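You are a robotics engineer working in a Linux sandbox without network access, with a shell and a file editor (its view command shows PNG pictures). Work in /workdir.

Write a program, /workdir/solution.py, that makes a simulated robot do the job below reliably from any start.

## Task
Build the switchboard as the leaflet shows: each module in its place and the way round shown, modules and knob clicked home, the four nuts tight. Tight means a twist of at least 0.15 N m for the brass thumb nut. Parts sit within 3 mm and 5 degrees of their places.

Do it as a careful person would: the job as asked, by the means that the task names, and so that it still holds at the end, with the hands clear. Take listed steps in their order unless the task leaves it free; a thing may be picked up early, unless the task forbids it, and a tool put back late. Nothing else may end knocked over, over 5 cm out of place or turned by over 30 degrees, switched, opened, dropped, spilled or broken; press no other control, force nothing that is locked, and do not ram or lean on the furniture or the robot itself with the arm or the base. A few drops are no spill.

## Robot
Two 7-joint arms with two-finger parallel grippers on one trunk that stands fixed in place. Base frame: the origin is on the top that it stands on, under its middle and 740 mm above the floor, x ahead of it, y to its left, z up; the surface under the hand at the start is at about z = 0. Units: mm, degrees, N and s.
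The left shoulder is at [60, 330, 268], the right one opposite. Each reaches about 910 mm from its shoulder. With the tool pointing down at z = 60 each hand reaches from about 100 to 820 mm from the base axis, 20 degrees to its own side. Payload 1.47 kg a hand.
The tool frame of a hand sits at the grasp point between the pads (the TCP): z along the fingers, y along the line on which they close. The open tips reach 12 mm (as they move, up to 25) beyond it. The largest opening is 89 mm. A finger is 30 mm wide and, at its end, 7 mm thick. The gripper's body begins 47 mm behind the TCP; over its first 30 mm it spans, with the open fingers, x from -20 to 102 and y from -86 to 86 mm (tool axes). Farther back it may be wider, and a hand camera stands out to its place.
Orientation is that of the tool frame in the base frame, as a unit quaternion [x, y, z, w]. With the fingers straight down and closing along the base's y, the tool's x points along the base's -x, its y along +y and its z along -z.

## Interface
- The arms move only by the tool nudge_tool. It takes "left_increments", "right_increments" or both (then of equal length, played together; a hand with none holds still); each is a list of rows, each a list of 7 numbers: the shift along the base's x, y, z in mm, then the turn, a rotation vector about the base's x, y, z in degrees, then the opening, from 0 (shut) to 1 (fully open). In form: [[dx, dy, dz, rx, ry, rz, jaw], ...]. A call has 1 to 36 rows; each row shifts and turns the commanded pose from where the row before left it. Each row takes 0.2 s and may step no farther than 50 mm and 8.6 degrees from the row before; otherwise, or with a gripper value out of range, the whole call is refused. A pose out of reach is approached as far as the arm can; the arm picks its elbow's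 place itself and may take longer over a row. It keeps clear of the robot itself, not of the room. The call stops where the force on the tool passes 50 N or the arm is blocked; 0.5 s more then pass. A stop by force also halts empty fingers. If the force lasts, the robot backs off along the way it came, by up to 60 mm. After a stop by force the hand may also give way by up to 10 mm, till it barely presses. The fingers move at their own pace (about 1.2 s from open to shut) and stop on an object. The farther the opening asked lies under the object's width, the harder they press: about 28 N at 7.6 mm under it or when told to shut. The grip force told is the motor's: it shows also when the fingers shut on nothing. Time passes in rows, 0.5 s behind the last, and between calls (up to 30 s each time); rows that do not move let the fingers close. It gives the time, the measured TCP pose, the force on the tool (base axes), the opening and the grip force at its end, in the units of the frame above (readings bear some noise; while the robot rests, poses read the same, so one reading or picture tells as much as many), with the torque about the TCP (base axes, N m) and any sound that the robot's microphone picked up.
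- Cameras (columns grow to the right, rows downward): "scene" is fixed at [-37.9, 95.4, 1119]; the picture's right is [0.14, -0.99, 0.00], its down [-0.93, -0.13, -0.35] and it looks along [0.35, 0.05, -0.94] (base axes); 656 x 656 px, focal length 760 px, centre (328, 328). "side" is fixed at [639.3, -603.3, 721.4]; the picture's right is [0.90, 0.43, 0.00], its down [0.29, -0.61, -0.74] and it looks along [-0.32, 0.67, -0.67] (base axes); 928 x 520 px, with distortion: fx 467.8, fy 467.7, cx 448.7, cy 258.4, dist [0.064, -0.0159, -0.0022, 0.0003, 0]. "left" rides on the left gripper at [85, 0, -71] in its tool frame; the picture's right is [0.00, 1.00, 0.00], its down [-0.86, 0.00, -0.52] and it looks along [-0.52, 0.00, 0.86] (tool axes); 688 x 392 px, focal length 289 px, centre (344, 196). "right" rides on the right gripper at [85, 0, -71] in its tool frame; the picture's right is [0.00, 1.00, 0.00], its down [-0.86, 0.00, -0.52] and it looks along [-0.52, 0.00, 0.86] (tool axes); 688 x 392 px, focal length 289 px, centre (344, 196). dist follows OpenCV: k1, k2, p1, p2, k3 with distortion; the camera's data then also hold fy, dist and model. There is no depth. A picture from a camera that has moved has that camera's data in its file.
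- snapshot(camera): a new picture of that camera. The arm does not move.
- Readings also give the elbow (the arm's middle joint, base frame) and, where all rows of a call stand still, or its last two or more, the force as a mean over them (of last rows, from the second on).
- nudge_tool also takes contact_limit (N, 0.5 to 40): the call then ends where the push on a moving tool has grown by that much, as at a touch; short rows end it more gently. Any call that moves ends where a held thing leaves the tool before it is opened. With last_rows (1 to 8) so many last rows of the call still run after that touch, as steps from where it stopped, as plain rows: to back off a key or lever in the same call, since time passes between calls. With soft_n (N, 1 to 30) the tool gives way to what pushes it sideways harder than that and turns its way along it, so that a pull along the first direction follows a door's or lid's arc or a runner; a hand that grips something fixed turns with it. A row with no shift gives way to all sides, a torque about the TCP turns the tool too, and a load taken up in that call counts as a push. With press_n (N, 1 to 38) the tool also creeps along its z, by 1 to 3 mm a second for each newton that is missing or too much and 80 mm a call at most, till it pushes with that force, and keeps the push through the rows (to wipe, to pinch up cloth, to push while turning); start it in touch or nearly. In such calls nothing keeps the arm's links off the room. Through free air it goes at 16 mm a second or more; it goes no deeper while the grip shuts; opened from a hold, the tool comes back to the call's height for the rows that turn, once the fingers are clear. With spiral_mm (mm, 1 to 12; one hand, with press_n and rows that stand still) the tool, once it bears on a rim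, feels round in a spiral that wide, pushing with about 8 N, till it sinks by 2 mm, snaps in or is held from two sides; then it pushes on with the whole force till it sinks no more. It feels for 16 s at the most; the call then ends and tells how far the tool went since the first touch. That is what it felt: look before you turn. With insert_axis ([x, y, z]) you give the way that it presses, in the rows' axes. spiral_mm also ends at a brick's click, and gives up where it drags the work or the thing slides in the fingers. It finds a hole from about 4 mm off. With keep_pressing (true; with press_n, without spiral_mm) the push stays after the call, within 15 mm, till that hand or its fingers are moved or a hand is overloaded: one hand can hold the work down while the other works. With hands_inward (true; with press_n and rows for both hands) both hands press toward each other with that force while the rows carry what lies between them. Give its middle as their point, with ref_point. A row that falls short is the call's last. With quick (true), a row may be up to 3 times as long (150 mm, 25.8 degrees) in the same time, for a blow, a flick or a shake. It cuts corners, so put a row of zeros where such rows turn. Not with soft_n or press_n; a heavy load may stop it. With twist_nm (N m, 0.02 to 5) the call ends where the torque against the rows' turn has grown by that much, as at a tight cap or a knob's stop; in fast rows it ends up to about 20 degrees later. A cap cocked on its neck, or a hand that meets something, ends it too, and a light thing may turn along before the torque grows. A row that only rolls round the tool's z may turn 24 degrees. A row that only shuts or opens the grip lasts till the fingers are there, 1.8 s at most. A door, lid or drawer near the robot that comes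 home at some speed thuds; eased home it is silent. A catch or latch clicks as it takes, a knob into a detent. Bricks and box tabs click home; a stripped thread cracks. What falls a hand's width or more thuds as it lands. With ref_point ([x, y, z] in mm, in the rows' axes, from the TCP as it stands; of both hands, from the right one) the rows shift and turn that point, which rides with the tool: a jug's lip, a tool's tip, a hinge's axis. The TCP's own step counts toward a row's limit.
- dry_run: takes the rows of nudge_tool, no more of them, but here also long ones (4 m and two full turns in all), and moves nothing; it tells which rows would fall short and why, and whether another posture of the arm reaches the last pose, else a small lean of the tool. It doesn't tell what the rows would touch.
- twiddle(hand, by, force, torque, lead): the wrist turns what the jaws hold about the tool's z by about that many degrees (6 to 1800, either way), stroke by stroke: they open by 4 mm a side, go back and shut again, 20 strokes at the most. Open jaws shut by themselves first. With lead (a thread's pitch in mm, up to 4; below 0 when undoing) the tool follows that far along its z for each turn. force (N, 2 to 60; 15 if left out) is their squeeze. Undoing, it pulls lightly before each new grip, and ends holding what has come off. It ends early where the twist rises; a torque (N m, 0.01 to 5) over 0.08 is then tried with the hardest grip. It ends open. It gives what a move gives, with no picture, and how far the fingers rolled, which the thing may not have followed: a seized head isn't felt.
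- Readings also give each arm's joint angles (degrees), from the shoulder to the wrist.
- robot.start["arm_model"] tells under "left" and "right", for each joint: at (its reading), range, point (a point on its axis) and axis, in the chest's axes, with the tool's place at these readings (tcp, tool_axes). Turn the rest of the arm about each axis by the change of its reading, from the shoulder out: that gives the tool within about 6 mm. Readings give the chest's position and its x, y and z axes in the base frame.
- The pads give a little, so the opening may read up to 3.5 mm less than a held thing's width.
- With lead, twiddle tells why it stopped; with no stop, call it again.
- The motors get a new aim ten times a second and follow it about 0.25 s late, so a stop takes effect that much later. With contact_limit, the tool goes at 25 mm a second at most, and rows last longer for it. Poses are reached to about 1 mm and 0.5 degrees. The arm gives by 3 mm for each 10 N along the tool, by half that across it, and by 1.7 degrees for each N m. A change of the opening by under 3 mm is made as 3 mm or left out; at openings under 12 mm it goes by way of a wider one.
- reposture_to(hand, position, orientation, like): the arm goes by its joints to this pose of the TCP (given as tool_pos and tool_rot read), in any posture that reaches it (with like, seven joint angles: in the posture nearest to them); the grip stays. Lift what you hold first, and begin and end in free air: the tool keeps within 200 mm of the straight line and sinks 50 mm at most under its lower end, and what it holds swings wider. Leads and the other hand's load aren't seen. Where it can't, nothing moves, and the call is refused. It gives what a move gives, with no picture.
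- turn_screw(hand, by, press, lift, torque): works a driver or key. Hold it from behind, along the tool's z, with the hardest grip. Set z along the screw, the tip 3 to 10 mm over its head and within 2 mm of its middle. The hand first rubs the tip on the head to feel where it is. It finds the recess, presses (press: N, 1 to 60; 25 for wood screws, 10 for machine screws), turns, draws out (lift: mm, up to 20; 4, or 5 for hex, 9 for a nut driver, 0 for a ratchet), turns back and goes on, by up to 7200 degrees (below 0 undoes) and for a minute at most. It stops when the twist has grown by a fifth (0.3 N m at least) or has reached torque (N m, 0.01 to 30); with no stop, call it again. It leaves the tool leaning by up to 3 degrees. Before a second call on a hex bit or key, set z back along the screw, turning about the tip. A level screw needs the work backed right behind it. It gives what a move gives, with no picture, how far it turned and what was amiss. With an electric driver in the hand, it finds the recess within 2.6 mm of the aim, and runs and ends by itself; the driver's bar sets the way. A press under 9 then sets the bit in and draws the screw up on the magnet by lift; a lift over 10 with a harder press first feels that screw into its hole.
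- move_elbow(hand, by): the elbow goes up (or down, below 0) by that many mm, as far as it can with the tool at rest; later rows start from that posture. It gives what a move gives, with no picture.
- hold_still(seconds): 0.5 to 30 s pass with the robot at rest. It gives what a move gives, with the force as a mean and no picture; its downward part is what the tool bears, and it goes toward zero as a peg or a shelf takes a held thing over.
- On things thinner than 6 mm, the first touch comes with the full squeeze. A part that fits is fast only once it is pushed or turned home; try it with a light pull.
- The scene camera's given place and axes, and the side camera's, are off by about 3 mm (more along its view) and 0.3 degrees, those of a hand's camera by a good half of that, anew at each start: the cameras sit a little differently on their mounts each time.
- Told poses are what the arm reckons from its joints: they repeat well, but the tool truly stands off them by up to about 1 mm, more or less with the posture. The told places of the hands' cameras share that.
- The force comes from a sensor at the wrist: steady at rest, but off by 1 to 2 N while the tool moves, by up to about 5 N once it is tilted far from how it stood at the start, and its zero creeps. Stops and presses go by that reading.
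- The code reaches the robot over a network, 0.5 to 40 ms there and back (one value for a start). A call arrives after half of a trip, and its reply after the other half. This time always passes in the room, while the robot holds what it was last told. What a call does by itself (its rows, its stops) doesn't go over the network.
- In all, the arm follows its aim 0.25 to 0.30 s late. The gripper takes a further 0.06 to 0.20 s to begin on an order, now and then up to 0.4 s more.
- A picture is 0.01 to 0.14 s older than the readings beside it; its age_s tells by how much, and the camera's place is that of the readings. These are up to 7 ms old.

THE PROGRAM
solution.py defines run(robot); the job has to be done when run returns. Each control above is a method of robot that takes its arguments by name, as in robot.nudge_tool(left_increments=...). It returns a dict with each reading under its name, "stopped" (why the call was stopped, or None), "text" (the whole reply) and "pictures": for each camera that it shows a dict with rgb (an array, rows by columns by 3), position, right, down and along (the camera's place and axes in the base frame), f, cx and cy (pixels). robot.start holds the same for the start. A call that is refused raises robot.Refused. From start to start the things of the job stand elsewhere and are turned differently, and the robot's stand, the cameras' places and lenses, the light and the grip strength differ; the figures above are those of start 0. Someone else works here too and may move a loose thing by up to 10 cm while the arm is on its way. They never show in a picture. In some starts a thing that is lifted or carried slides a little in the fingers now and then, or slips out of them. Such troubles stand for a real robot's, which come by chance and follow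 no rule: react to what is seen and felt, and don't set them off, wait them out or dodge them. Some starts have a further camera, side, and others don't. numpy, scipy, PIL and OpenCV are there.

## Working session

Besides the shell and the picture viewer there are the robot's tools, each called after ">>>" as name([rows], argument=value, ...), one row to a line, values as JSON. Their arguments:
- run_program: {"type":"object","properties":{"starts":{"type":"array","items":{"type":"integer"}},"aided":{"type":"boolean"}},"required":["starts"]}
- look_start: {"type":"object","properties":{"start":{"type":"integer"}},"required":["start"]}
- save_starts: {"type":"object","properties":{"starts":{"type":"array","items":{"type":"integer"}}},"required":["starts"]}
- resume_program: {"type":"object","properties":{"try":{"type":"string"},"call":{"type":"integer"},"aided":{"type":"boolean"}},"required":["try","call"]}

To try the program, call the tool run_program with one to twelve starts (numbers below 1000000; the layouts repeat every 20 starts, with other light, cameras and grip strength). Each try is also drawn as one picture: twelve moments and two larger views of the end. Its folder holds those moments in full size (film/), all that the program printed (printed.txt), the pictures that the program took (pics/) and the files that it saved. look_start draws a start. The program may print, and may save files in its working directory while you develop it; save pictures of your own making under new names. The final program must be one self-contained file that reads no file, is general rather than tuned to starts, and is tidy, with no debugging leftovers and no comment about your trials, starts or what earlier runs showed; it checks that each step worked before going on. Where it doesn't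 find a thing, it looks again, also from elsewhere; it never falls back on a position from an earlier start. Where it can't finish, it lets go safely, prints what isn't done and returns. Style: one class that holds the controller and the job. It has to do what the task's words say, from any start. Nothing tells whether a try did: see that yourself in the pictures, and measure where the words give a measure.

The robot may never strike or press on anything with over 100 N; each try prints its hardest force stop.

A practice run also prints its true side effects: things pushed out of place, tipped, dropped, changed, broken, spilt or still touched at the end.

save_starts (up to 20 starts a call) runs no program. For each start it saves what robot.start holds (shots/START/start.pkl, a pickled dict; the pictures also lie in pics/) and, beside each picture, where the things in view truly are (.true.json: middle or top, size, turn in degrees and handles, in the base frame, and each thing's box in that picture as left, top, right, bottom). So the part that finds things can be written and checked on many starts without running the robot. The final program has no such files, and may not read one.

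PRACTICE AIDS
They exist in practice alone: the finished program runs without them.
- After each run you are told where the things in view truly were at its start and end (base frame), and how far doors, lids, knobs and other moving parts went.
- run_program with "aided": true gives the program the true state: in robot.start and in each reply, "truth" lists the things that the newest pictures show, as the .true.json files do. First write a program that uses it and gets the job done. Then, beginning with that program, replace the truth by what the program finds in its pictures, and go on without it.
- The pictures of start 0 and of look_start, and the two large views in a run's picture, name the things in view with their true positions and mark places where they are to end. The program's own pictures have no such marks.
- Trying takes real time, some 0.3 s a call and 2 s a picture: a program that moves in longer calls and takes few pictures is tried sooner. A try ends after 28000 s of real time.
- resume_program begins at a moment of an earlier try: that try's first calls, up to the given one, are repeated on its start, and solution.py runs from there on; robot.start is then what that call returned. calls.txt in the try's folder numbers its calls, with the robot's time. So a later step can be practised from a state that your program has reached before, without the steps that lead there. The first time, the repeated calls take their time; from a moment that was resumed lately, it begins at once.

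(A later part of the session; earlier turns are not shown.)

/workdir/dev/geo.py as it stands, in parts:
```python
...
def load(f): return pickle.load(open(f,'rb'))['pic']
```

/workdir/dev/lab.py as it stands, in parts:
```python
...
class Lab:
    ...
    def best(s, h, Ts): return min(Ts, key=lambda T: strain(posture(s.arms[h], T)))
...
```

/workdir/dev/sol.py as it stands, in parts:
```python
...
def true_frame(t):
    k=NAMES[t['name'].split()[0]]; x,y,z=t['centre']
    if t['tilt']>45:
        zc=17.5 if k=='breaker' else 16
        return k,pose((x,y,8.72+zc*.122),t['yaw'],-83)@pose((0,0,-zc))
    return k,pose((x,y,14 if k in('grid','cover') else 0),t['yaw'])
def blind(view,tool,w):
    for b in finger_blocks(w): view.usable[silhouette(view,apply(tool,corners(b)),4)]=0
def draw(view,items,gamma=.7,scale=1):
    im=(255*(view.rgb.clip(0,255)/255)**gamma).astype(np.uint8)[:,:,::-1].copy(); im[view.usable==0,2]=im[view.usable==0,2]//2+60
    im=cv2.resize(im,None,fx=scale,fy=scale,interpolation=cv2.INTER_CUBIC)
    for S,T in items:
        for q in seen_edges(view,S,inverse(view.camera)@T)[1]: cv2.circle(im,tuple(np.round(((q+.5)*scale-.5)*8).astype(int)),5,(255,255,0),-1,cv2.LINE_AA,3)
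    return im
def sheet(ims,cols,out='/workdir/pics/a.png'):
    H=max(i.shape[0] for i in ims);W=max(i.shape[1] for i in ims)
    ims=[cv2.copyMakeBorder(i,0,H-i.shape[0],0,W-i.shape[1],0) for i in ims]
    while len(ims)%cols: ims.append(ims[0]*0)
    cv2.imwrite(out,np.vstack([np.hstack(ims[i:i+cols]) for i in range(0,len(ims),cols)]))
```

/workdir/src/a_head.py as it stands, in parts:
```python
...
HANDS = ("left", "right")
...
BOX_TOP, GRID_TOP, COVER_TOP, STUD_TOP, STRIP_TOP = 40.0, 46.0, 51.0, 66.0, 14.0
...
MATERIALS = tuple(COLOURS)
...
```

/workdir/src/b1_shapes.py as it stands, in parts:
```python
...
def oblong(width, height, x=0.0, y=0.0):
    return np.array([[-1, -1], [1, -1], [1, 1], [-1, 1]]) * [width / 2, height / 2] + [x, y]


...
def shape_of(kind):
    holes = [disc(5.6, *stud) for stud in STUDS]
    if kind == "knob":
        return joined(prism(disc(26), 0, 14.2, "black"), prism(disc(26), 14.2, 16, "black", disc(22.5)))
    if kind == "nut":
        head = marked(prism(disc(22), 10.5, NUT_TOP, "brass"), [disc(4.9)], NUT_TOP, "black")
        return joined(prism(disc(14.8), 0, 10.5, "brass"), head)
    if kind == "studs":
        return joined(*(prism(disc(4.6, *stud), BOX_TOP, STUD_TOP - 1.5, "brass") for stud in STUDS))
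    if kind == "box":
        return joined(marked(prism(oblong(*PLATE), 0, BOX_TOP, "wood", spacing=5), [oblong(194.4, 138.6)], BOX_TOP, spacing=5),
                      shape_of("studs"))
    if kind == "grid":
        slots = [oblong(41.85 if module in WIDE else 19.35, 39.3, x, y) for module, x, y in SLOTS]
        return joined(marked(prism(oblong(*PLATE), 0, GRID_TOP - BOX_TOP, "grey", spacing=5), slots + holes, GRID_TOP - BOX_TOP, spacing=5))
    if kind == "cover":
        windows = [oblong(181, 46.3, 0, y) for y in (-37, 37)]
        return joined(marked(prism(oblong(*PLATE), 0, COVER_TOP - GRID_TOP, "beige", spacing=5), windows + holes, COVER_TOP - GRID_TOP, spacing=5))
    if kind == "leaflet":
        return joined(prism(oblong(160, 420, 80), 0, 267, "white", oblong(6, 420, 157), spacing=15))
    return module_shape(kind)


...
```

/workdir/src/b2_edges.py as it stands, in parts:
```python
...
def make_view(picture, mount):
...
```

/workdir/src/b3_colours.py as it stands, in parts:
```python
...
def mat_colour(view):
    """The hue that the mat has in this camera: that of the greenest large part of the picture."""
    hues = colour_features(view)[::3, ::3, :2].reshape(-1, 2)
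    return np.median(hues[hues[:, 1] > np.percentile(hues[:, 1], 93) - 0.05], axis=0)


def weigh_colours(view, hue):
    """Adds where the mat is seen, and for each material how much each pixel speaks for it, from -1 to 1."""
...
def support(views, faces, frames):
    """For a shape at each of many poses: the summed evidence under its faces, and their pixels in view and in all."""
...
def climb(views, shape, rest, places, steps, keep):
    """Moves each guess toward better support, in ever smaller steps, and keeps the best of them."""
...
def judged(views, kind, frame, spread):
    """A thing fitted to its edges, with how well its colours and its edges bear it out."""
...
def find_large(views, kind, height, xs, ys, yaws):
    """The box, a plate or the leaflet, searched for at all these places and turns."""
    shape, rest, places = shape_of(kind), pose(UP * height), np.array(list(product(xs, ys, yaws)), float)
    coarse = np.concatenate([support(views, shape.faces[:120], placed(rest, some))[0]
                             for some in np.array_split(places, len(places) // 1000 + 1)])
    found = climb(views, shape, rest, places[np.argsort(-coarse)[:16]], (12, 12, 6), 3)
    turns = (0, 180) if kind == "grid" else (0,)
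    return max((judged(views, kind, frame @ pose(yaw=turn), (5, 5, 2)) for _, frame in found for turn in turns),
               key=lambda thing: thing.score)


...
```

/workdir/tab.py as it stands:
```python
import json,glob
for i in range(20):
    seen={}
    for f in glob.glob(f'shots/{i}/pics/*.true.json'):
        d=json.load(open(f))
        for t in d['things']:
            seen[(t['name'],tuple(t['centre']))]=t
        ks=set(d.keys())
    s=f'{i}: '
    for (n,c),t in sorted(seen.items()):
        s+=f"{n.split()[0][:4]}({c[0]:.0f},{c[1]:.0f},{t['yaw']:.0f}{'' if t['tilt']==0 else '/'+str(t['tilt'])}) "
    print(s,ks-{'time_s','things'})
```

```bash
cd /workdir && cat dev/lab.py dev/e3.py dev/e10.py dev/e11.py dev/e12.py; python3 tab.py | head -60; ls runs; cat shots/0/pics/*scene*.true.json | head -c 1500
```

```text
import pickle; np.set_printoptions(suppress=True, linewidth=200)
class Lab:
    def __init__(s, robot):
        s.r = robot; s.now = robot.start; s.arms = {h: arm_model(pickle.load(open('/workdir/shots/0/start.pkl','rb')) if 'arm_model' not in robot.start else robot.start, h) for h in HANDS}
        s.jaw = {h: s.now[h + '_width'] if s.now[h+'_gripper_force'] < 5 else max(0, s.now[h+'_width'] - 8) for h in HANDS}; s.f = open('log.txt', 'w'); s.n = 0
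    def log(s, *a): print(*a, file=s.f, flush=True)
    def tool(s, h):
        T = pose(s.now[h + '_tool_pos']); T[:3, :3] = Rotation.from_quat(s.now[h + '_tool_rot']).as_matrix(); return T
    def call(s, name, h, tag='', **k):
        s.now = getattr(s.r, name)(**k); s.n += 1; l = s.now
        extra = {k: v for k, v in l.items() if not k.startswith(('left_', 'right_', 'chest')) and k not in ('text', 'pictures', 'clock', 'truth') and 'allow' not in k and v}
        s.log(s.n, f"{l['clock']:.1f}", name[:5], tag, h[0], tool_numbers(s.tool(h)).round(1), 'F', l[h + '_contact_force'], 'T', l[h + '_ft_torque'], 'w', l[h + '_width'], l[h + '_gripper_force'], extra or '')
        return l
    def go(s, h, T, tag=''):
        q = posture(s.arms[h], T)
        return s.call('reposture_to', h, tag, hand=h, position=T[:3, 3].tolist(), orientation=Rotation.from_matrix(T[:3, :3]).as_quat().tolist(), like=q.tolist())
    def move(s, h, T=None, w=None, step=20, rest=0, tag='', **k):
        if w is not None: s.jaw[h] = w
        d = np.zeros(6) if T is None else difference(s.tool(h), T) if np.ndim(T) == 2 else np.r_[T, np.zeros(6 - len(T))]
        n = int(max(1, np.ceil(norm(d[:3]) / step), np.ceil(norm(d[3:]) / 7)))
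        j = min(1, s.jaw[h] / FULL_OPENING)
        return s.call('nudge_tool', h, tag, **{h + '_increments': [[*(d / n).tolist(), j]] * n + [[0] * 6 + [j]] * rest}, **k)
    def settle(s, h, T):
        for _ in range(3):
            d = difference(s.tool(h), T)
            if norm(d[:3]) < .5 and norm(d[3:]) < .25: break
            s.move(h, T, tag='settle')
    def snap(s, h, name):
        r = s.r.snapshot(camera=h); s.n += 1; p = r['pictures'][h]
        cv2.imwrite(f'my_{name}.png', p['rgb'][:, :, ::-1]); pickle.dump(dict(pic=p, hand=h, tool=s.tool(h), width=s.now.get(h + '_width')), open(f'my_{name}.pkl', 'wb'))
        for t in r.get('truth', []):
            if norm(np.array(t['centre']) - s.tool(h)[:3, 3]) < 150: s.log('   truth', t['name'], t['centre'], t['yaw'], t['tilt'])
        return r
    def best(s, h, Ts): return min(Ts, key=lambda T: strain(posture(s.arms[h], T)))
    def pick(s, h, T, w, shut, name=None):
        s.go(h, T @ pose((0, 0, -75))); s.move(h, w=w)
        if name: s.snap(h, name + '_hover')
        s.move(h, T @ pose((0, 0, -15))); s.move(h, T, step=5, contact_limit=8); s.move(h, w=shut, tag='shut'); s.move(h, [0, 0, 90], tag='lift')
        if name: s.snap(h, name + '_held')
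def lying(x, y, yaw, zc=16): return pose((x, y, 8.72 + zc * .122), yaw, -83) @ pose((0, 0, -zc))
def side_grasp(a=4.5, b=-2):
    return pose((0, 0, 23)) @ tool_pose((0, 0, 0), 0, 60) @ pose((b, 0, a - tip_reach(44)))
def top_grasp(yaw, depth=7): return tool_pose((0, 0, CAP_TOP - depth + tip_reach(44)), yaw)
def run(robot):
    b=Base(robot); A={h:Arm(robot.start,h) for h in('left','right')}
    def go(h,p,R):
        p=np.array(p,float); q=A[h].solve(p,R); t=time.time(); c=b.last['clock']
        try:
            b.last=robot.reposture_to(hand=h,position=p.tolist(),orientation=Rot.from_matrix(R).as_quat().tolist(),like=q.tolist())
        except robot.Refused as e:
            print('REF',h,p,q.round(),e); return
        print('go',h,p,q.round(),'real',round(time.time()-t,1),'sim',round(b.last['clock']-c,1),b.last['stopped']); b.show(h)
        print('   fk err',(A[h].fk(np.array(b.last[h+'_joint angles']))[0]-b.pose(h)[0]).round(1))
    go('right',[350,-300,250],down(0)); print(b.last['text'])
    go('right',[350,-300,250],down(180))
    go('right',[350,-300,250],down(-90))
    go('left',[400,400,250],down(90))
    for r in(220,190,160,130):
        for yaw in(180,90,0):
            go('left',[60+r,330,130],down(yaw))
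    go('left',[400,400,250],down(90))
    # small-move accuracy
    go('right',[330,-330,100],down(90))
    for i in range(3):
        b.move('right',[330,-330,80],down(90)); b.show('right','fix')
    for i in range(2):
        b.send('right',[[0,0,0,0,0,0,1]]); b.show('right','zero')
    for i in range(3):
        b.send('right',[[0.2,0,0,0,0,0.1,1]]); b.show('right','+0.2')
    for w in(89,70,55,45,34,26,12,0):
        b.move('right',[330,-330,32],down(90)); b.grip('right',w)
        b.send('right',[[0,0,-2,0,0,0,b.jaw['right']]]*14,contact_limit=3); b.show('right',f'touch {w}')
    print(b.last['text'])
    # gripper pictures
    b.move('right',[330,-330,150],down(90))
    go('right',[400,-50,150],down(0))
    for k,(yaw,w) in enumerate([(90,89),(90,55),(90,45),(90,0),(0,45)]):
        if k==0:
            go('left',[400,260,250],down(-90,-45))
        go('right',[400,-50,150],down(yaw)); b.grip('right',w); b.snap('left',f'g{k}'); b.snap('right',f'f{k}')

def press(L, h, T, name, top=40):
    L.move(h, [0, 0, 25]); L.snap(h, name + '_loose'); L.move(h, w=1)
    L.move(h, shifted(T, [0, 0, 2]), step=3, contact_limit=3, tag='touch')
    for i in range(30):
        r = L.move(h, [0, 0, -1.5], tag='push')
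        if r[h + '_contact_force'][2] > top or r.get('heard'): break
    L.move(h, [0, 0, 70]); L.snap(h, name + '_done')
def run(robot):
    L = Lab(robot); h = 'left'; box = pose((269.3, 241.3, 0), -86); board = box @ pose((0, 0, GRID_TOP - BODY_HEIGHT))
    T = board @ pose((56.25, 37, 0)) @ top_grasp(0)
    L.go(h, shifted(T, [0, 0, 40]), tag='-'); L.move(h, [0, 0, -23.5], tag='-'); L.move(h, w=54); press(L, h, T, 'a')
    for name, part, slot, dep in (('b', lying(499, 390, 60), (78.75, -37), 16), ('c', pose((511, 509, 0), -101), (45, -37), 11)):
        if name == 'b':
            g = side_grasp(); L.move(h, [0, 0, 60]); L.pick(h, part @ g, 62, 30)
            part = pose((520, 640, 0), 180 + 33); T = part @ g
            L.go(h, shifted(T, [0, 0, 70])); L.move(h, [0, 0, -62]); L.move(h, [0, 0, -11], step=2, contact_limit=3, tag='stand')
            L.move(h, w=60, tag='open'); L.move(h, [0, 0, 80])
        slot = board @ pose((*slot, 0))
        g = min([top_grasp(0), top_grasp(180)], key=lambda g: strain(posture(L.arms[h], part @ g)) + strain(posture(L.arms[h], slot @ g)))
        L.pick(h, part @ g, 62, 30); T = slot @ g
        L.go(h, shifted(T, [0, 1.2 * (name == 'c'), 40]), tag='-'); L.move(h, [0, 0, -20], tag='-')
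        for i in range(int((20 - dep) / 1.5 + .5)): L.move(h, [0, 0, -1.5], tag='in')
        L.move(h, w=54); press(L, h, T, name)

def press(L, h, T, name, w=1, top=40):
    L.move(h, [0, 0, 25]); L.snap(h, name + '_loose'); L.move(h, w=w)
    L.move(h, shifted(T, [0, 0, -2]), step=3, contact_limit=3, tag='touch')
    for i in range(30):
        r = L.move(h, [0, 0, -1.5], tag='push')
        if r[h + '_contact_force'][2] > top or r.get('heard'): break
    L.move(h, [0, 0, 70]); L.snap(h, name + '_done')
def run(robot):
    L = Lab(robot); h = 'right'; box = pose((269.3, 241.3, 0), -86); board = box @ pose((0, 0, GRID_TOP - BODY_HEIGHT))
    L.move('left', [0, 0, 100]); L.go('left', tool_pose((300, 650, 300), 180 + 53))
    part = pose((590, -103, 0), -49); slot = board @ pose((0, 37, 0))
    L.log([[posture(L.arms[h], p @ top_grasp(a)) for a in (0, 180)] for p in (part, slot)])
    g = top_grasp(0)
    L.pick(h, part @ g, 62, 30, 'fan'); T = slot @ g
    L.go(h, shifted(T, [0, 0, 50]), tag='-'); L.move(h, [0, 0, -30], tag='-')
    for i in range(11): L.move(h, [0, 0, -1.5], tag='in')
    L.move(h, w=54); press(L, h, T, 'fan', 18)
    g = tool_pose((0, 0, 5 + tip_reach(26)), 0); L.move(h, [0, 0, 30])
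    L.pick(h, pose((449, -4, 0), -90) @ g, 46, 10, 'knob'); T = slot @ pose((0, 0, 28)) @ g; L.log(tool_numbers(T))
    L.go(h, shifted(T, [0, 0, 45]), tag='-'); L.move(h, [0, 0, -31], tag='-'); L.snap(h, 'knob_over')
    for i in range(30):
        r = L.move(h, [0, 0, -1], tag='push')
        if r[h + '_contact_force'][2] > 38 or r.get('heard'): break
    L.move(h, w=40); L.move(h, [0, 0, 70]); L.snap(h, 'knob_done'); L.move(h, [0, 0, 10])

def run(robot):
    L = Lab(robot); h = 'right'; box = pose((269.5, 241.5, 0), -86)
    T = box @ pose((0, 37, 73)) @ tool_pose((0, 0, 24.4)); L.move(h, w=1); L.go(h, shifted(T, [0, 0, 30])); L.move(h, [0, 0, -22])
    L.move(h, [0, 0, -12], step=3, contact_limit=3, tag='touch')
    for i in range(30):
        r = L.move(h, [-.15, -.35, -1.5], tag='push')
        if r[h + '_contact_force'][2] > 44 or r.get('heard'): break
    L.move(h, [0, 0, 70]); L.snap(h, 'knob_done')
    cover = pose((245, -85, 14), -109); g = tool_pose((-29, 0, tip_reach(28) + .5), 180)
    L.log([strain(posture(L.arms[h], F @ g)) for F in (cover, box)])
    L.pick(h, cover @ g, 44, 10, 'cover'); T = box @ pose((0, 0, GRID_TOP)) @ g
    L.go(h, shifted(T, [0, 0, 50])); L.move(h, [0, 0, -22]); L.snap(h, 'cover_over'); L.move(h, [0, 0, -14.5], step=2, contact_limit=6, tag='down'); L.snap(h, 'cover_down')
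    L.move(h, w=35, tag='open'); L.move(h, [0, 0, 70]); L.snap(h, 'cover_done')
    T = box @ pose((0, 0, COVER_TOP)) @ tool_pose((0, 0, 24.4), 180); L.move(h, w=1); L.go(h, shifted(T, [0, 0, 40])); L.move(h, [0, 0, -25])
    L.move(h, [0, 0, -20], step=3, contact_limit=5, tag='touch'); L.move(h, [0, 0, 70])
    g = tool_pose((0, 0, 11 + tip_reach(22)))
    L.pick(h, pose((449, -56, 0), 180 + 35) @ g, 42, 10, 'nut'); T = pose(apply(box, (110, -68, STUD_TOP)), 180 + 67) @ g; L.log(tool_numbers(T))
    L.go(h, shifted(T, [0, 0, 40])); L.move(h, [0, 0, -35]); L.snap(h, 'nut_over')
    for i in range(30):
        r = L.move(h, [0, 0, -1], tag='push')
        if r[h + '_contact_force'][2] > 4: break
    L.snap(h, 'nut_on'); L.move(h, tag='mark')
    for i in range(2):
        r = L.call('twiddle', h, hand=h, by=360, lead=1.0); L.log(r['text'].split('\n')[-3:]); L.snap(h, f'nut_tw{i}')
    L.log(r['text']); L.move(h)
0: char(419,-215,113) cove(245,-85,-109) fan(590,-103,-49) five(426,401,101) five(511,509,-101) modu(284,526,-95) pilo(536,-204,-99/83) regu(449,-4,-150) rock(428,-121,82/83) rock(428,643,-146/83) rock(437,503,84/83) rock(461,284,-127/83) rock(499,390,60/83) rock(536,-289,-98/83) trip(431,566,-67/83) wood(269,241,-86)  set()
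1: char(450,-202,164) cove(281,-107,-76) fan(500,21,-71) five(314,750,133) five(486,429,-134) modu(246,484,-101) pilo(497,133,8/83) regu(473,347,117) rock(420,688,115/83) rock(421,599,159/83) rock(450,287,-73/83) rock(488,214,169/83) rock(547,-157,-104/83) rock(581,-16,42/83) trip(501,559,57/83) wood(263,217,-6)  set()
2: char(471,-146,156) cove(184,-112,-91) fan(434,256,-97) five(497,716,135) five(517,422,20) modu(282,523,-90) pilo(606,-81,-71/83) regu(415,324,142) rock(383,-298,22/83) rock(422,506,93/83) rock(430,437,-47/83) rock(489,-16,125/83) rock(506,149,-150/83) rock(536,567,87/83) trip(457,639,103/83) wood(254,228,-108)  set()
3: char(445,-367,-125) cove(221,-379,-90) fan(371,-393,104) five(448,114,149) five(568,301,136) modu(266,250,-84) pilo(542,-362,-54/83) regu(561,207,133) rock(383,472,123/83) rock(410,-201,5/83) rock(447,-56,144/83) rock(450,-606,23/83) rock(482,-440,83/83) rock(521,389,114/83) trip(433,209,85/83) wood(211,-76,138)  set()
4: char(395,-470,-116) cove(253,-430,-85) fan(416,-262,-110) five(461,-124,125) five(633,212,57) modu(283,216,-91) pilo(401,-354,-176/83) regu(460,51,-179) rock(433,-600,66/83) rock(440,145,13/83) rock(474,-417,-84/83) rock(489,292,167/83) rock(491,-226,-113/83) rock(502,173,117/83) trip(441,400,-70/83) wood(246,-66,79)  set()
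5: char(441,-252,2) cove(271,-124,-112) fan(447,42,169) five(420,526,-98) five(513,627,64) modu(282,520,-87) pilo(462,-53,-82/83) regu(423,279,40) rock(388,735,-30/83) rock(416,655,-55/83) rock(434,203,156/83) rock(441,-160,-59/83) rock(486,456,-87/83) rock(591,-170,-18/83) trip(553,474,-58/83) wood(279,240,96)  set()
6: char(441,-57,-84) cove(243,-123,-101) fan(421,-240,-28) five(503,248,-125) five(586,520,106) modu(216,539,-91) pilo(464,65,-49/83) regu(405,-123,68) rock(389,565,88/83) rock(503,747,42/83) rock(505,318,108/83) rock(520,-132,-126/83) rock(552,-233,-158/83) rock(592,-56,-137/83) trip(531,600,-41/83) wood(281,273,176)  set()
7: char(464,-77,-52) cove(273,-208,-80) fan(443,-254,-24) five(411,444,15) five(577,447,-98) modu(249,432,-75) pilo(539,-208,-42/83) regu(377,212,-97) rock(416,45,-120/83) rock(428,-177,61/83) rock(447,293,44/83) rock(450,370,-177/83) rock(522,296,-6/83) rock(534,-285,163/83) trip(562,551,63/83) wood(208,112,60)  set()
8: char(570,-276,54) cove(314,-208,-83) fan(593,-133,164) five(370,173,94) five(422,365,-39) modu(248,458,-103) pilo(485,64,-8/83) regu(400,268,156) rock(362,108,22/83) rock(459,595,35/83) rock(465,-225,-20/83) rock(496,330,115/83) rock(525,-362,-62/83) rock(597,406,105/83) trip(469,501,-111/83) wood(191,110,-87)  set()
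9: char(494,-496,74) cove(278,-289,-90) fan(428,-127,-46) five(450,534,8) five(492,97,85) modu(274,348,-93) pilo(478,13,75/83) regu(407,308,-89) rock(311,-504,-172/83) rock(471,-199,15/83) rock(496,288,172/83) rock(509,-401,145/83) rock(516,199,-51/83) rock(536,-224,-48/83) trip(557,395,-20/83) wood(230,12,56)  set()
10: char(600,-148,163) cove(266,-220,-112) fan(441,-358,33) five(386,621,-124) five(456,378,-54) modu(311,405,-87) pilo(426,40,137/83) regu(370,182,-86) rock(459,276,77/83) rock(471,-145,34/83) rock(510,33,98/83) rock(514,114,129/83) rock(528,-278,33/83) rock(639,453,-147/83) trip(357,78,-100/83) wood(195,115,-109)  set()
11: char(446,-207,-167) cove(282,-85,-82) fan(487,138,-69) five(542,654,17) five(567,573,-15) modu(263,502,-84) pilo(634,-143,48/83) regu(511,212,100) rock(278,720,-36/83) rock(423,-135,-93/83) rock(460,688,-80/83) rock(498,397,123/83) rock(519,-153,6/83) rock(597,-38,-6/83) trip(461,466,-11/83) wood(307,207,-83)  set()
12: char(451,63,-85) cove(239,-125,-69) fan(448,-306,137) five(298,728,147) five(512,333,-15) modu(245,541,-98) pilo(575,-96,107/83) regu(523,399,8) rock(374,351,-68/83) rock(401,677,-89/83) rock(420,-15,-171/83) rock(421,283,174/83) rock(462,-88,142/83) rock(504,493,20/83) trip(479,684,154/83) wood(222,176,8)  set()
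13: char(616,-104,-1) cove(267,-60,-75) fan(503,108,-89) five(416,248,-61) five(497,751,-161) modu(214,530,-67) pilo(472,-8,-108/83) regu(465,348,177) rock(440,71,-169/83) rock(472,-234,-29/83) rock(475,588,-63/83) rock(498,-109,-56/83) rock(513,297,-77) rock(566,515,161/83) trip(444,667,42/83) wood(267,240,-90)  set()
14: char(476,-138,2) cove(277,-109,-120) fan(470,49,-147) five(421,292,-66) five(483,673,2) modu(295,515,-89) pilo(520,-69,-51/83) regu(442,129,127) rock(282,704,-45/83) rock(425,574,141/83) rock(492,257,114/83) rock(503,130,-119/83) rock(506,469,-55/83) rock(568,-206,-108/83) trip(353,745,-23/83) wood(265,233,-80)  set()
15: char(533,-186,-20) cove(247,-122,-102) fan(510,33,-11) five(339,311,-47) five(407,521,-52) modu(247,531,-79) pilo(430,-187,-94/83) regu(471,207,-74) rock(354,-301,100/83) rock(486,135,4/83) rock(494,399,76/83) rock(530,486,-137/83) rock(562,555,-88) rock(576,-48,161/83) trip(438,746,131/83) wood(218,157,-1)  set()
16: char(451,-236,119) cove(235,-115,-114) fan(518,1,62) five(459,432,-109) five(575,643,120) modu(212,532,-81) pilo(425,-86,154/83) regu(429,369,-71) rock(390,695,-57/83) rock(416,196,-149/83) rock(449,276,65/83) rock(505,-73,-15/83) rock(510,190,-37/83) rock(647,-96,20/83) trip(292,358,108/83) wood(278,188,-95)  set()
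17: char(568,-279,57) cove(266,-114,-98) fan(472,48,-9) five(436,410,0) five(444,508,68) modu(250,533,-119) pilo(457,-41,-100) regu(527,164,45) rock(451,322,-8/83) rock(481,-234,136/83) rock(483,619,11/83) rock(538,590,166/83) rock(555,-17,3/83) rock(566,-162,-10/83) trip(620,525,-45/83) wood(252,211,-92)  set()
18: char(460,-186,-28) cove(278,-126,-100) fan(433,297,31) five(415,612,67) five(466,470,-136) modu(238,538,-98) pilo(460,-279,-60/83) regu(364,258,-5) rock(389,710,-42/83) rock(423,-44,-3/83) rock(478,725,40/83) rock(484,126,127/83) rock(486,-17,90/83) rock(574,-125,34/83) trip(565,461,-86/83) wood(238,245,-89)  set()
19: char(360,-441,69) cove(212,-389,-88) fan(345,-283,179) five(450,403,146) five(499,95,22) modu(254,246,-83) pilo(353,-573,56/83) regu(448,-34,-100) rock(374,-161,-45/83) rock(441,-387,13/83) rock(454,255,175/83) rock(576,172,-36/83) rock(582,-512,41/83) rock(627,-413,-75/83) trip(394,274,166/83) wood(196,-130,-180)  set()
002_start4
003_start0
004_start0
005_start0
006_start21
006_start24
007_start110
007_start13
007_start2
007_start29
007_start3
007_start37
007_start47
007_start55
007_start72
007_start99
008_start0
009_start0
010_start0
011_start0
012_start0
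013_start0
014_start0
015_start0
016_start0
{"time_s": 0.0, "things": [{"name": "wooden back box", "centre": [269.0, 241.0, 33.0], "size": [250.0, 170.0, 66.0], "yaw": -86.0, "tilt": 0, "foot_top_z": [0.0, 66.0], "box": [173, 325, 351, 453]}, {"name": "module grid", "centre": [284.0, 526.0, 17.0], "size": [250.0, 170.0, 6.0], "yaw": -95.0, "tilt": 0, "foot_top_z": [14.0, 20.0], "box": [60, 295, 177, 426]}, {"name": "cover plate", "centre": [245.0, -85.0, 17.0], "size": [250.0, 170.0, 5.0], "yaw": -109.0, "tilt": 0, "foot_top_z": [14.0, 19.0], "box": [378, 349, 581, 527]}, {"name": "rocker switch module", "centre": [437.0, 503.0, 11.0], "size": [22.0, 45.0, 32.0], "yaw": 84.0, "tilt": 83, "foot_top_z": [-2.0, 24.0], "box": [107, 253, 136, 284]}, {"name": "five-pin socket module", "centre": [426.0, 401.0, 14.0], "size": [45.0, 45.0, 28.0], "yaw": 101.0, "tilt": 0, "foot_top_z": [0.0, 28.0], "box": [165, 264, 196, 295]}, {"name": "trip breaker module", "centre": [431.0, 566.0, 11.0], "size": [22.0, 45.0, 35.0], "yaw": -67.0, "tilt": 83, "foot_top_z": [-2.0, 24.0], "box": [71, 250, 96, 282]}, {"name": "rocker switch module", "centre": [499.0, 390.0, 11.0], "size": [22.0, 45.0, 32.0], "yaw": 60.0, "tilt": 83, "foot_top_z": [-2.0, 24.0], "box": [183, 227, 215, 259]}, {"name": "five-pin socket module", "centre": [511.0, 509.0, 14.0], "size": [45.0, 45.0, 28.0], "yaw": -101.0, "tilt": 0, "foot_top_z": [0.0, 28.0], "box": [108, 206, 146, 242]}, {"name": "rocker switch module", "centre": [428.0, 643.0, 11.0], "size": [22.0, 45.0
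```

View /workdir/start0/pics/000_scene.png

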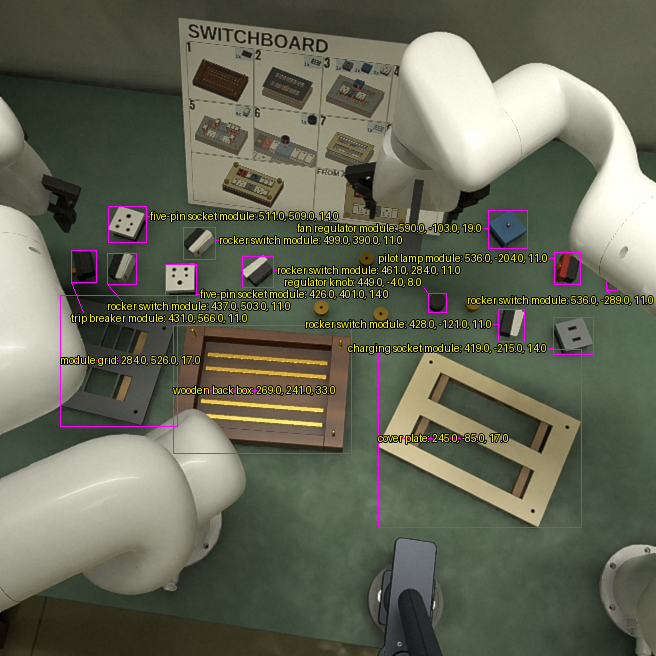

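View /workdir/start0/pics/000_side.png

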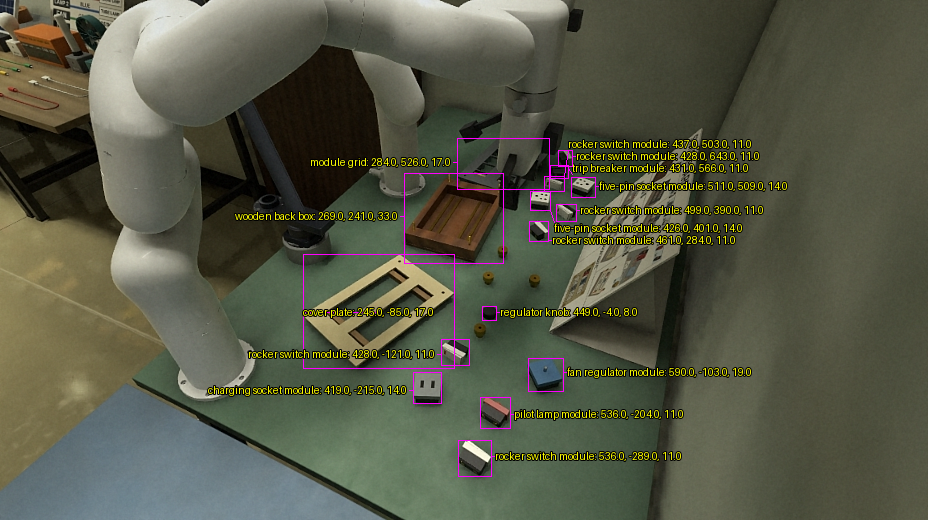

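```bash
cd /workdir/dev && cat e4.py t1.py t2.py && python3 -c "
import pickle,glob
for f in sorted(glob.glob('/workdir/runs/00[67]*/data.pkl')):
    d=pickle.load(open(f,'rb')); print(f,list(d),[ (v['tag'],v['hand'][0]) for v in d['views']][:14],len(d['views']))
"; time python3 t4.py
```

```text
import pickle
def run(robot):
    st=[robot.start]; arms={h:arm_model(robot.start,h) for h in HANDS}; out=[]; log=[]
    def tool(h):
        T=pose(st[0][h+'_tool_pos']); T[:3,:3]=Rotation.from_quat(st[0][h+'_tool_rot']).as_matrix(); return T
    def go(h,T):
        q=posture(arms[h],T)
        if q is None: return
        try: st[0]=robot.reposture_to(hand=h,position=T[:3,3].tolist(),orientation=Rotation.from_matrix(T[:3,:3]).as_quat().tolist(),like=q.tolist())
        except robot.Refused as e: log.append(f'REF {h} {T[:3,3].round()} {q.round()} {e}'); return
        log.append(f"{h} {T[:3,3].round()} {difference(tool(h),T).round(1)} {np.round(st[0][h+'_joint angles'])} {q.round()} {st[0]['stopped']}")
    def snap(h,tag):
        p=robot.snapshot(camera=h)['pictures'][h]; out.append(dict(pic=p,hand=h,tool=tool(h),tag=tag))
    tr={}
    for t in robot.start['truth']: tr.setdefault(t['name'],[]).append(t)
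    yc=(tr['module grid'][0]['centre'][1]+tr['cover plate'][0]['centre'][1])/2
    for h,s in(('left',1),('right',-1)):
        o='right' if s>0 else 'left'; y=yc-s*420; dy=y+s*330
        go(o,tool_pose((60+np.sqrt(max(330**2-dy**2,150**2)),y,300),180+heading((250,dy))))
        for x,y in((480,yc+s*400),(480,yc+s*60),(290,yc-s*20),(300,yc+s*380)):
            R=tool_pose((0,0,0),180,CAMERA_LEAN); go(h,shifted(R,np.array([x,y,300])-apply(R,CAMERA_PLACE))); snap(h,'survey')
        c=tr['module grid' if s>0 else 'cover plate'][0]['centre']; az=heading(np.array(c[:2])-arms[h].points[0,:2])
        for tw in(-110,0,110):
            go(h,tool_pose((c[0],c[1],170),az+180+tw)); snap(h,'cal')
        small=[t for t in robot.start['truth'] if t['size'][0]<50 and (t['centre'][1]-yc)*s>0 and t['centre'][0]<530]
        small.sort(key=lambda t:t['name'].startswith('rocker'))
        for t in small[:4]:
            if t['tilt']: G=tool_pose((*t['centre'][:2],15),t['yaw'],-23)@pose((0,0,-85))
            else: G=tool_pose((*t['centre'][:2],115),t['yaw']+90*np.random.randint(4))
            if strain(posture(arms[h],G))>.8: continue
            go(h,shifted(G,[0,0,30])); go(h,G); snap(h,'hover')
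        go(h,shifted(tool(h),[-50,0,100]))
    pickle.dump(dict(views=out,truth=robot.start['truth'],start={h:robot.start['pictures'][h] for h in HANDS}),open('data.pkl','wb'))
    open('log.txt','w').write('\n'.join(log))
from sol import *
out={}
for f in sorted(glob.glob('/workdir/runs/00[67]*/data.pkl')):
    d=pickle.load(open(f,'rb')); things=[true_frame(t) for t in d['truth']]; m={}
    for h,k in(('left','grid'),('right','cover')):
        T=T0=[t for t in things if t[0]==k][0][1]; M=np.eye(4); t0=time.time()
        vs=[]
        for v in d['views']:
            if v['hand']==h and v['tag']=='cal': w=make_view(v['pic'],M); blind(w,v['tool'],89); vs.append(w)
        if not vs: continue
        qs=[]
        for i in range(4):
            T,D,q=fit_mount(vs,shape_of(k),T); M=M@D; qs.append(q)
            for w in vs: w.camera=w.told@M
        print(f.split('/')[-2],h,len(vs),difference(np.eye(4),M),difference(T0,T)[[0,1,5]],np.round(qs,2),round(time.time()-t0,1)); m[h]=M
    out[f]=m
pickle.dump(out,open('/workdir/dev/mounts.pkl','wb'))
sheet([draw(w,[(shape_of(k),T)]) for w in vs],2)
from sol import *
mounts=pickle.load(open('mounts.pkl','rb')); rows=[]; ims=[]; errs=[]
for fi,f in enumerate(sorted(mounts)):
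    d=pickle.load(open(f,'rb')); things=[true_frame(t) for t in d['truth']]
    for vi,v in enumerate(d['views']):
        w=make_view(v['pic'],mounts[f][v['hand']]); blind(w,v['tool'],89); raw=np.exp(w.light)-12
        occ=np.zeros(w.usable.shape,bool)
        for k,T in things:
            S=shape_of(k); occ|=silhouette(w,apply(T,S.corners),8)
            if v['tag']=='hover' and norm(T[:3,3]-w.camera[:3,3])>300: continue
            T2,q,n=fit_on_table([w],S,T,(2.5,2.5,2 if k not in('box','grid','cover') else .7))
            if n<40: continue
            errs.append((k,v['tag'],T[2,2]<.5,q,*difference(T,T2)[[0,1,5]]))
            F=inverse(w.camera)@T2; eye=inverse(F)[:3,3]; fa=S.faces; cs=(unit(eye-fa[:,:3])*fa[:,3:6]).sum(1); fa=fa[cs>.3]; fa=fa[in_sight(S,fa[:,:3],eye)]
            ix=pixel_index(w,project(w,apply(F,fa[:,:3]))); ok=w.usable[ix]>0
            if q>.3:
                for m in np.unique(fa[ok,7]):
                    sel=np.flatnonzero(ok&(fa[:,7]==m))[:60]
                    rows+=[(fi,v['hand']=='left',vi,m,ix[0][i],ix[1][i]) for i in sel]
            if v['tag']=='hover' and fi in(2,3,4) and norm(T[:2,3]-v['tool'][:2,3])<70:
                c=project(w,apply(F,(0,0,14))).round().astype(int); ims.append(draw(w,[(S,T2)],scale=2)[max(0,2*c[1]-100):2*c[1]+100,2*c[0]-100:2*c[0]+100])
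        ys,xs=np.random.randint(0,392,1500),np.random.randint(0,688,1500)
        ray=np.c_[(xs-344)/w.focal,(ys-196)/w.focal,np.ones(1500)]@w.camera[:3,:3].T; P=w.camera[:3,3]-ray*w.camera[2,3]/ray[:,2:]
        yc=np.mean([T[1,3] for k,T in things if k in('grid','cover')])
        ok=(ray[:,2]<0)&(P[:,0]>130)&(P[:,0]<520)&(abs(P[:,1]-yc)<560)&~occ[ys,xs]&(w.usable[ys,xs]>0)
        rows+=[(fi,v['hand']=='left',vi,0,y,x) for y,x in zip(ys[ok][:200],xs[ok][:200])]
pickle.dump(np.array(rows,int),open('labels.pkl','wb'))
for k in sorted({e[:3] for e in errs}):
    E=np.array([e[3:] for e in errs if e[:3]==k]); print(k,len(E),'q',np.percentile(E[:,0],[5,50]),'err',np.percentile(abs(E[:,1:]),[50,95],axis=0).ravel())
sheet(ims[:24],6)
/workdir/runs/006_start21/data.pkl ['views', 'truth', 'start'] [('survey', 'l'), ('survey', 'l'), ('survey', 'l'), ('survey', 'l'), ('cal', 'l'), ('cal', 'l'), ('cal', 'l'), ('hover', 'l'), ('hover', 'l'), ('hover', 'l'), ('hover', 'l'), ('survey', 'r'), ('survey', 'r'), ('survey', 'r')] 21
/workdir/runs/006_start24/data.pkl ['views', 'truth', 'start'] [('survey', 'l'), ('survey', 'l'), ('survey', 'l'), ('survey', 'l'), ('cal', 'l'), ('cal', 'l'), ('cal', 'l'), ('hover', 'l'), ('hover', 'l'), ('hover', 'l'), ('hover', 'l'), ('survey', 'r'), ('survey', 'r'), ('survey', 'r')] 21
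/workdir/runs/007_start110/data.pkl ['views', 'truth', 'start'] [('survey', 'l'), ('survey', 'l'), ('survey', 'l'), ('survey', 'l'), ('cal', 'l'), ('cal', 'l'), ('cal', 'l'), ('hover', 'l'), ('hover', 'l'), ('hover', 'l'), ('hover', 'l'), ('survey', 'r'), ('survey', 'r'), ('survey', 'r')] 22
/workdir/runs/007_start13/data.pkl ['views', 'truth', 'start'] [('survey', 'l'), ('survey', 'l'), ('survey', 'l'), ('survey', 'l'), ('cal', 'l'), ('cal', 'l'), ('cal', 'l'), ('hover', 'l'), ('hover', 'l'), ('hover', 'l'), ('survey', 'r'), ('survey', 'r'), ('survey', 'r'), ('survey', 'r')] 21
/workdir/runs/007_start2/data.pkl ['views', 'truth', 'start'] [('survey', 'l'), ('survey', 'l'), ('survey', 'l'), ('survey', 'l'), ('cal', 'l'), ('cal', 'l'), ('cal', 'l'), ('hover', 'l'), ('hover', 'l'), ('hover', 'l'), ('hover', 'l'), ('survey', 'r'), ('survey', 'r'), ('survey', 'r')] 20
/workdir/runs/007_start29/data.pkl ['views', 'truth', 'start'] [('survey', 'l'), ('survey', 'l'), ('survey', 'l'), ('survey', 'l'), ('cal', 'l'), ('cal', 'l'), ('cal', 'l'), ('hover', 'l'), ('hover', 'l'), ('hover', 'l'), ('survey', 'r'), ('survey', 'r'), ('survey', 'r'), ('survey', 'r')] 21
/workdir/runs/007_start3/data.pkl ['views', 'truth', 'start'] [('survey', 'l'), ('survey', 'l'), ('survey', 'l'), ('survey', 'l'), ('cal', 'l'), ('cal', 'l'), ('cal', 'l'), ('hover', 'l'), ('hover', 'l'), ('hover', 'l'), ('hover', 'l'), ('survey', 'r'), ('survey', 'r'), ('survey', 'r')] 22
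/workdir/runs/007_start37/data.pkl ['views', 'truth', 'start'] [('survey', 'l'), ('survey', 'l'), ('survey', 'l'), ('survey', 'l'), ('cal', 'l'), ('cal', 'l'), ('cal', 'l'), ('hover', 'l'), ('hover', 'l'), ('hover', 'l'), ('hover', 'l'), ('survey', 'r'), ('survey', 'r'), ('survey', 'r')] 21
/workdir/runs/007_start47/data.pkl ['views', 'truth', 'start'] [('survey', 'l'), ('survey', 'l'), ('survey', 'l'), ('survey', 'l'), ('cal', 'l'), ('cal', 'l'), ('cal', 'l'), ('hover', 'l'), ('hover', 'l'), ('hover', 'l'), ('hover', 'l'), ('survey', 'r'), ('survey', 'r'), ('survey', 'r')] 22
/workdir/runs/007_start55/data.pkl ['views', 'truth', 'start'] [('survey', 'l'), ('survey', 'l'), ('survey', 'l'), ('survey', 'l'), ('cal', 'l'), ('cal', 'l'), ('cal', 'l'), ('hover', 'l'), ('hover', 'l'), ('hover', 'l'), ('hover', 'l'), ('survey', 'r'), ('survey', 'r'), ('survey', 'r')] 22
/workdir/runs/007_start72/data.pkl ['views', 'truth', 'start'] [('survey', 'l'), ('survey', 'l'), ('survey', 'l'), ('survey', 'l'), ('cal', 'l'), ('cal', 'l'), ('cal', 'l'), ('hover', 'l'), ('hover', 'l'), ('hover', 'l'), ('survey', 'r'), ('survey', 'r'), ('survey', 'r'), ('survey', 'r')] 21
/workdir/runs/007_start99/data.pkl ['views', 'truth', 'start'] [('survey', 'l'), ('survey', 'l'), ('survey', 'l'), ('survey', 'l'), ('cal', 'l'), ('cal', 'l'), ('cal', 'l'), ('hover', 'l'), ('hover', 'l'), ('hover', 'l'), ('hover', 'l'), ('survey', 'r'), ('survey', 'r'), ('survey', 'r')] 22
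006_start21 table [  91. -410.] [682. 833.] leaf [567. 232.] 0.2 m0.69 q0.35 | box [ 0.3 -1.4  0.2] m0.83 q0.43 cover [ 0.7 -3.2  0.2] m0.94 q0.55 grid [ 0.9 -0.9 -0. ] m0.94 q0.62  0.8 3.1
006_start24 table [  91. -704.] [681. 535.] leaf [567. -84.] 1.1 m0.72 q0.45 | box [0.5 0.9 0.8] m0.78 q0.36 cover [ 2.6  0.4 -0.4] m0.93 q0.61 grid [-0.6  0.8  0.4] m0.91 q0.47  0.7 2.7
007_start110 table [  90. -504.] [678. 733.] leaf [567. 163.] -0.9 m0.66 q0.55 | box [-33.8  31.1 -89.7] m0.65 q0.29 cover [0.  0.2 0.1] m0.96 q0.59 grid [-1.9 -3.5  0.3] m0.89 q0.45  0.6 2.7
007_start13 table [  90. -402.] [679. 834.] leaf [568. 238.] 0.4 m0.68 q0.48 | box [ 0.8  2.1 -0.6] m0.77 q0.44 cover [ 1.4  1.9 -0.2] m0.94 q0.58 grid [ 0.6  0.6 -0.2] m0.90 q0.39  0.6 2.3
007_start2 table [  91. -406.] [679. 833.] leaf [572. 175.] 1.7 m0.65 q0.51 | box [-1.4 -2.  -0.3] m0.73 q0.50 cover [-0.5 -0.9  0.5] m0.96 q0.74 grid [-1.  -1.1 -0.2] m0.89 q0.57  0.6 2.2
007_start29 table [  90. -606.] [678. 632.] leaf [566.  29.] -0.6 m0.70 q0.42 | box [-2.6 -1.5 -0.2] m0.78 q0.44 cover [-3.1 -4.9 -0.5] m0.96 q0.57 grid [-1.8 -1.9  0.2] m0.92 q0.54  0.6 2.5
007_start3 table [  89. -705.] [679. 534.] leaf [571. -66.] -0.5 m0.67 q0.52 | box [0.3 0.9 0.7] m0.79 q0.44 cover [-0.  -0.5  0.1] m0.94 q0.72 grid [0.4 0.5 0.4] m0.90 q0.53  0.6 2.3
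007_start37 table [  90. -402.] [680. 829.] leaf [571. 231.] 0.7 m0.71 q0.62 | box [-1.7  3.5 -0.2] m0.67 q0.35 cover [-0.4  1.4 -0.1] m0.93 q0.61 grid [-0.1 -0.   0.4] m0.83 q0.31  0.6 2.3
007_start47 table [  92. -502.] [682. 737.] leaf [571. 136.] -2.9 m0.69 q0.41 | box [ 1.  -0.7  0.2] m0.74 q0.38 cover [ 1.5 -2.1 -0.1] m0.93 q0.40 grid [0.7 1.6 0.4] m0.88 q0.39  0.6 2.3
007_start55 table [  93. -404.] [681. 832.] leaf [570. 208.] -0.2 m0.72 q0.71 | box [-1.2 -1.6  0.8] m0.68 q0.35 cover [ 0.2  0.3 -0.2] m0.89 q0.61 grid [-1.6 -1.9  0.8] m0.85 q0.51  0.6 2.2
007_start72 table [  90. -404.] [679. 835.] leaf [563. 228.] 1.6 m0.68 q0.60 | box [ 0.  -0.4  0.6] m0.61 q0.35 cover [-0.8  0.2 -0.8] m0.90 q0.61 grid [-2.2 -2.7  0.1] m0.87 q0.39  0.6 2.1
007_start99 table [  91. -706.] [680. 534.] leaf [ 569. -111.] -0.2 m0.69 q0.66 | box [ 15.7 -33.6  84.4] m0.49 q0.12 cover [-1.   1.7 -0.4] m0.94 q0.54 grid [-0.6  0.1  0.5] m0.92 q0.44  0.6 2.3
real	0m37.561s
user	0m49.917s
sys	0m1.139s
```

```bash
cd /workdir && python3 - <<'E'
import re
p='src/b1_shapes.py'; s=open(p).read()
s=s.replace('''[oblong(194.4, 138.6)], BOX_TOP, spacing=5),''','''[oblong(194.4, 138.6)], BOX_TOP, "wood", spacing=5),''')
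open(p,'w').write(s)
p='src/b3_colours.py'; s=open(p).read()
s=s.replace('''    found = climb(views, shape, rest, places[np.argsort(-coarse)[:16]], (12, 12, 6), 3)
''','''    best = np.argsort(-coarse.reshape(-1, len(yaws)), axis=0)[:3] * len(yaws) + np.arange(len(yaws))
    found = climb(views, shape, rest, places[best.ravel()], (12, 12, 6), 3)
''')
open(p,'w').write(s)
E
cd dev; time python3 t4.py | cut -c1-220
```

```text
006_start21 table [  91. -410.] [682. 833.] leaf [567. 232.] 0.2 m0.69 q0.35 | box [ 0.3 -1.4  0.2] m0.65 q0.43 cover [ 0.7 -3.2  0.2] m0.94 q0.55 grid [ 0.9 -0.9 -0. ] m0.94 q0.62  0.7 2.9
006_start24 table [  91. -704.] [681. 535.] leaf [567. -84.] 1.0 m0.72 q0.45 | box [1.3 1.  0.6] m0.64 q0.35 cover [ 2.6  0.4 -0.4] m0.93 q0.61 grid [-0.6  0.8  0.4] m0.91 q0.47  0.7 2.9
007_start110 table [  90. -504.] [678. 733.] leaf [567. 163.] -0.9 m0.66 q0.55 | box [-1.6 -0.9 -0. ] m0.64 q0.47 cover [0.  0.2 0.1] m0.96 q0.59 grid [-1.9 -3.5  0.3] m0.89 q0.45  0.7 2.9
007_start13 table [  90. -402.] [679. 834.] leaf [568. 231.] 0.4 m0.71 q0.59 | box [ 0.9  2.1 -0.7] m0.68 q0.43 cover [ 1.4  1.9 -0.2] m0.94 q0.58 grid [ 0.6  0.6 -0.2] m0.90 q0.39  0.6 2.3
007_start2 table [  91. -406.] [679. 833.] leaf [572. 175.] 1.7 m0.65 q0.51 | box [ 0.1  3.  -0.5] m0.61 q0.34 cover [-0.5 -0.9  0.5] m0.96 q0.74 grid [-1.  -1.1 -0.2] m0.89 q0.57  0.6 2.3
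007_start29 table [  90. -606.] [678. 632.] leaf [566.  29.] -0.6 m0.70 q0.42 | box [-10.5  16.4  -0.3] m0.46 q0.18 cover [-3.1 -4.9 -0.5] m0.96 q0.57 grid [-1.8 -1.9  0.2] m0.92 q0.54  0.6 2.7
007_start3 table [  89. -705.] [679. 534.] leaf [571. -66.] -0.5 m0.67 q0.52 | box [-15.6  -8.1   0.6] m0.53 q0.19 cover [-0.  -0.5  0.1] m0.94 q0.72 grid [0.4 0.5 0.4] m0.90 q0.53  0.7 2.5
007_start37 table [  90. -402.] [680. 829.] leaf [571. 231.] 0.7 m0.71 q0.62 | box [-2.2  3.2  0.3] m0.60 q0.35 cover [-0.4  1.4 -0.1] m0.93 q0.61 grid [-0.1 -0.   0.4] m0.83 q0.31  0.7 2.4
007_start47 table [  92. -502.] [682. 737.] leaf [571. 126.] -3.1 m0.71 q0.47 | box [ 1.  -0.7  0.2] m0.65 q0.38 cover [ 1.5 -2.1 -0.1] m0.93 q0.40 grid [0.7 1.6 0.4] m0.88 q0.39  0.6 2.5
007_start55 table [  93. -404.] [681. 832.] leaf [570. 208.] -0.2 m0.72 q0.71 | box [ 0.1 -1.4  0.4] m0.62 q0.30 cover [ 0.2  0.2 -0.2] m0.89 q0.61 grid [-1.6 -1.9  0.8] m0.85 q0.51  0.7 2.3
007_start72 table [  90. -404.] [679. 835.] leaf [563. 222.] 1.5 m0.69 q0.65 | box [ 8.5 -9.6  7.8] m0.48 q0.14 cover [-0.8  0.2 -0.8] m0.90 q0.61 grid [-2.2 -2.7  0.1] m0.87 q0.39  0.6 2.2
007_start99 table [  91. -706.] [680. 534.] leaf [ 569. -119.] -0.2 m0.67 q0.59 | box [ 5.   8.1 -4.3] m0.56 q0.17 cover [-1.   1.7 -0.4] m0.94 q0.54 grid [-0.6  0.1  0.5] m0.92 q0.44  0.6 2.4
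real	0m38.727s
user	0m51.739s
sys	0m0.994s
```

```bash
cd /workdir && sed -i 's/\[oblong(194.4, 138.6)\], BOX_TOP, "wood", spacing=5),/[oblong(194.4, 138.6)], BOX_TOP, spacing=5),/' src/b1_shapes.py; cd dev; time python3 t4.py | cut -c1-13,70-130
```

```text
006_start21 t9 q0.35 | box [ 0.3 -1.4  0.2] m0.83 q0.43 cover [ 0.7 -3.2  
006_start24 t2 q0.45 | box [0.5 0.9 0.8] m0.78 q0.36 cover [ 2.6  0.4 -0.4
007_start110 .66 q0.55 | box [-33.8  31.1 -89.7] m0.65 q0.29 cover [0.  0.
007_start13 t1 q0.59 | box [ 0.8  2.1 -0.6] m0.77 q0.44 cover [ 1.4  1.9 -
007_start2 ta q0.51 | box [-1.4 -2.  -0.3] m0.73 q0.50 cover [-0.5 -0.9  0
007_start29 t70 q0.42 | box [-2.6 -1.5 -0.2] m0.78 q0.44 cover [-3.1 -4.9 
007_start3 ta7 q0.52 | box [0.3 0.9 0.7] m0.79 q0.44 cover [-0.  -0.5  0.1
007_start37 t1 q0.62 | box [-1.7  3.5 -0.2] m0.67 q0.35 cover [-0.4  1.4 -
007_start47 t71 q0.47 | box [ 1.  -0.7  0.2] m0.74 q0.38 cover [ 1.5 -2.1 
007_start55 t72 q0.71 | box [-1.2 -1.6  0.8] m0.68 q0.35 cover [ 0.2  0.2 
007_start72 t9 q0.65 | box [ 0.  -0.4  0.6] m0.61 q0.35 cover [-0.8  0.2 -
007_start99 t0.67 q0.59 | box [ 15.7 -33.6  84.4] m0.49 q0.12 cover [-1.  
real	0m37.617s
user	0m50.385s
sys	0m0.850s
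```

```bash
cd /workdir/dev && cat > t5.py <<'E'
from sol import *
ims=[]
for f in ('/workdir/runs/007_start110/data.pkl','/workdir/runs/007_start99/data.pkl'):
    d=pickle.load(open(f,'rb')); things=[true_frame(t) for t in d['truth']]
    hue={h:mat_colour(make_view(d['start'][h],np.eye(4))) for h in HANDS}
    vs=[]
    for v in d['views']:
        if v['tag']!='survey': continue
        w=make_view(v['pic'],np.eye(4)); blind(w,v['tool'],89); weigh_colours(w,hue[v['hand']]); vs.append(w)
    T=[t[1] for t in things if t[0]=='box'][0]
    j=judged(vs,'box',T,(5,5,2)); print(j.match,j.quality,j.score,j.shown)
    r=find_large(vs,'box',0,range(100,560,30),np.arange(-500,600,30),range(0,180,20)); print(r.match,r.quality,r.score,r.shown)
    S=shape_of('box'); print(support(vs,S.faces[:120],np.array([T,r.frame])),support(vs,S.faces[:260],np.array([T,r.frame])),support(vs,S.faces,np.array([T,r.frame])))
    for w in vs[2],vs[6]:
        ims+=[draw(w,[(S,r.frame)]),cv2.cvtColor((w.evidence[MATERIALS.index('wood')]*127+128).astype(np.uint8),cv2.COLOR_GRAY2BGR)]
sheet(ims,2)
E
python3 t5.py
```

```text
0.7470297142296242 0.47060044480020496 29177.900759789158 0.23974897210276933
0.6447169392375477 0.292838836552687 16455.611266707532 0.19962812193414886
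[[ 707.37  718.37]
 [1106.82 1080.64]
 [4300.72 4905.33]] [[ 1985.9   1857.75]
 [ 2899.97  2719.  ]
 [10730.61 11196.31]] [[ 36322.77  27968.04]
 [ 52122.38  43425.05]
 [214490.57 219115.43]]
0.7084547730757416 0.49208212846061905 32561.57695460292 0.27168748174369284
0.45399293853313527 0.1513631097626225 14469.299589475033 0.3412904091504415
[[ 916.5   779.56]
 [1323.84 1468.85]
 [4635.88 4630.7 ]] [[ 2348.08  1706.52]
 [ 3339.99  3439.08]
 [10988.96 10565.14]] [[ 40909.85  32195.69]
 [ 58726.23  71295.39]
 [216735.63 210094.84]]
```

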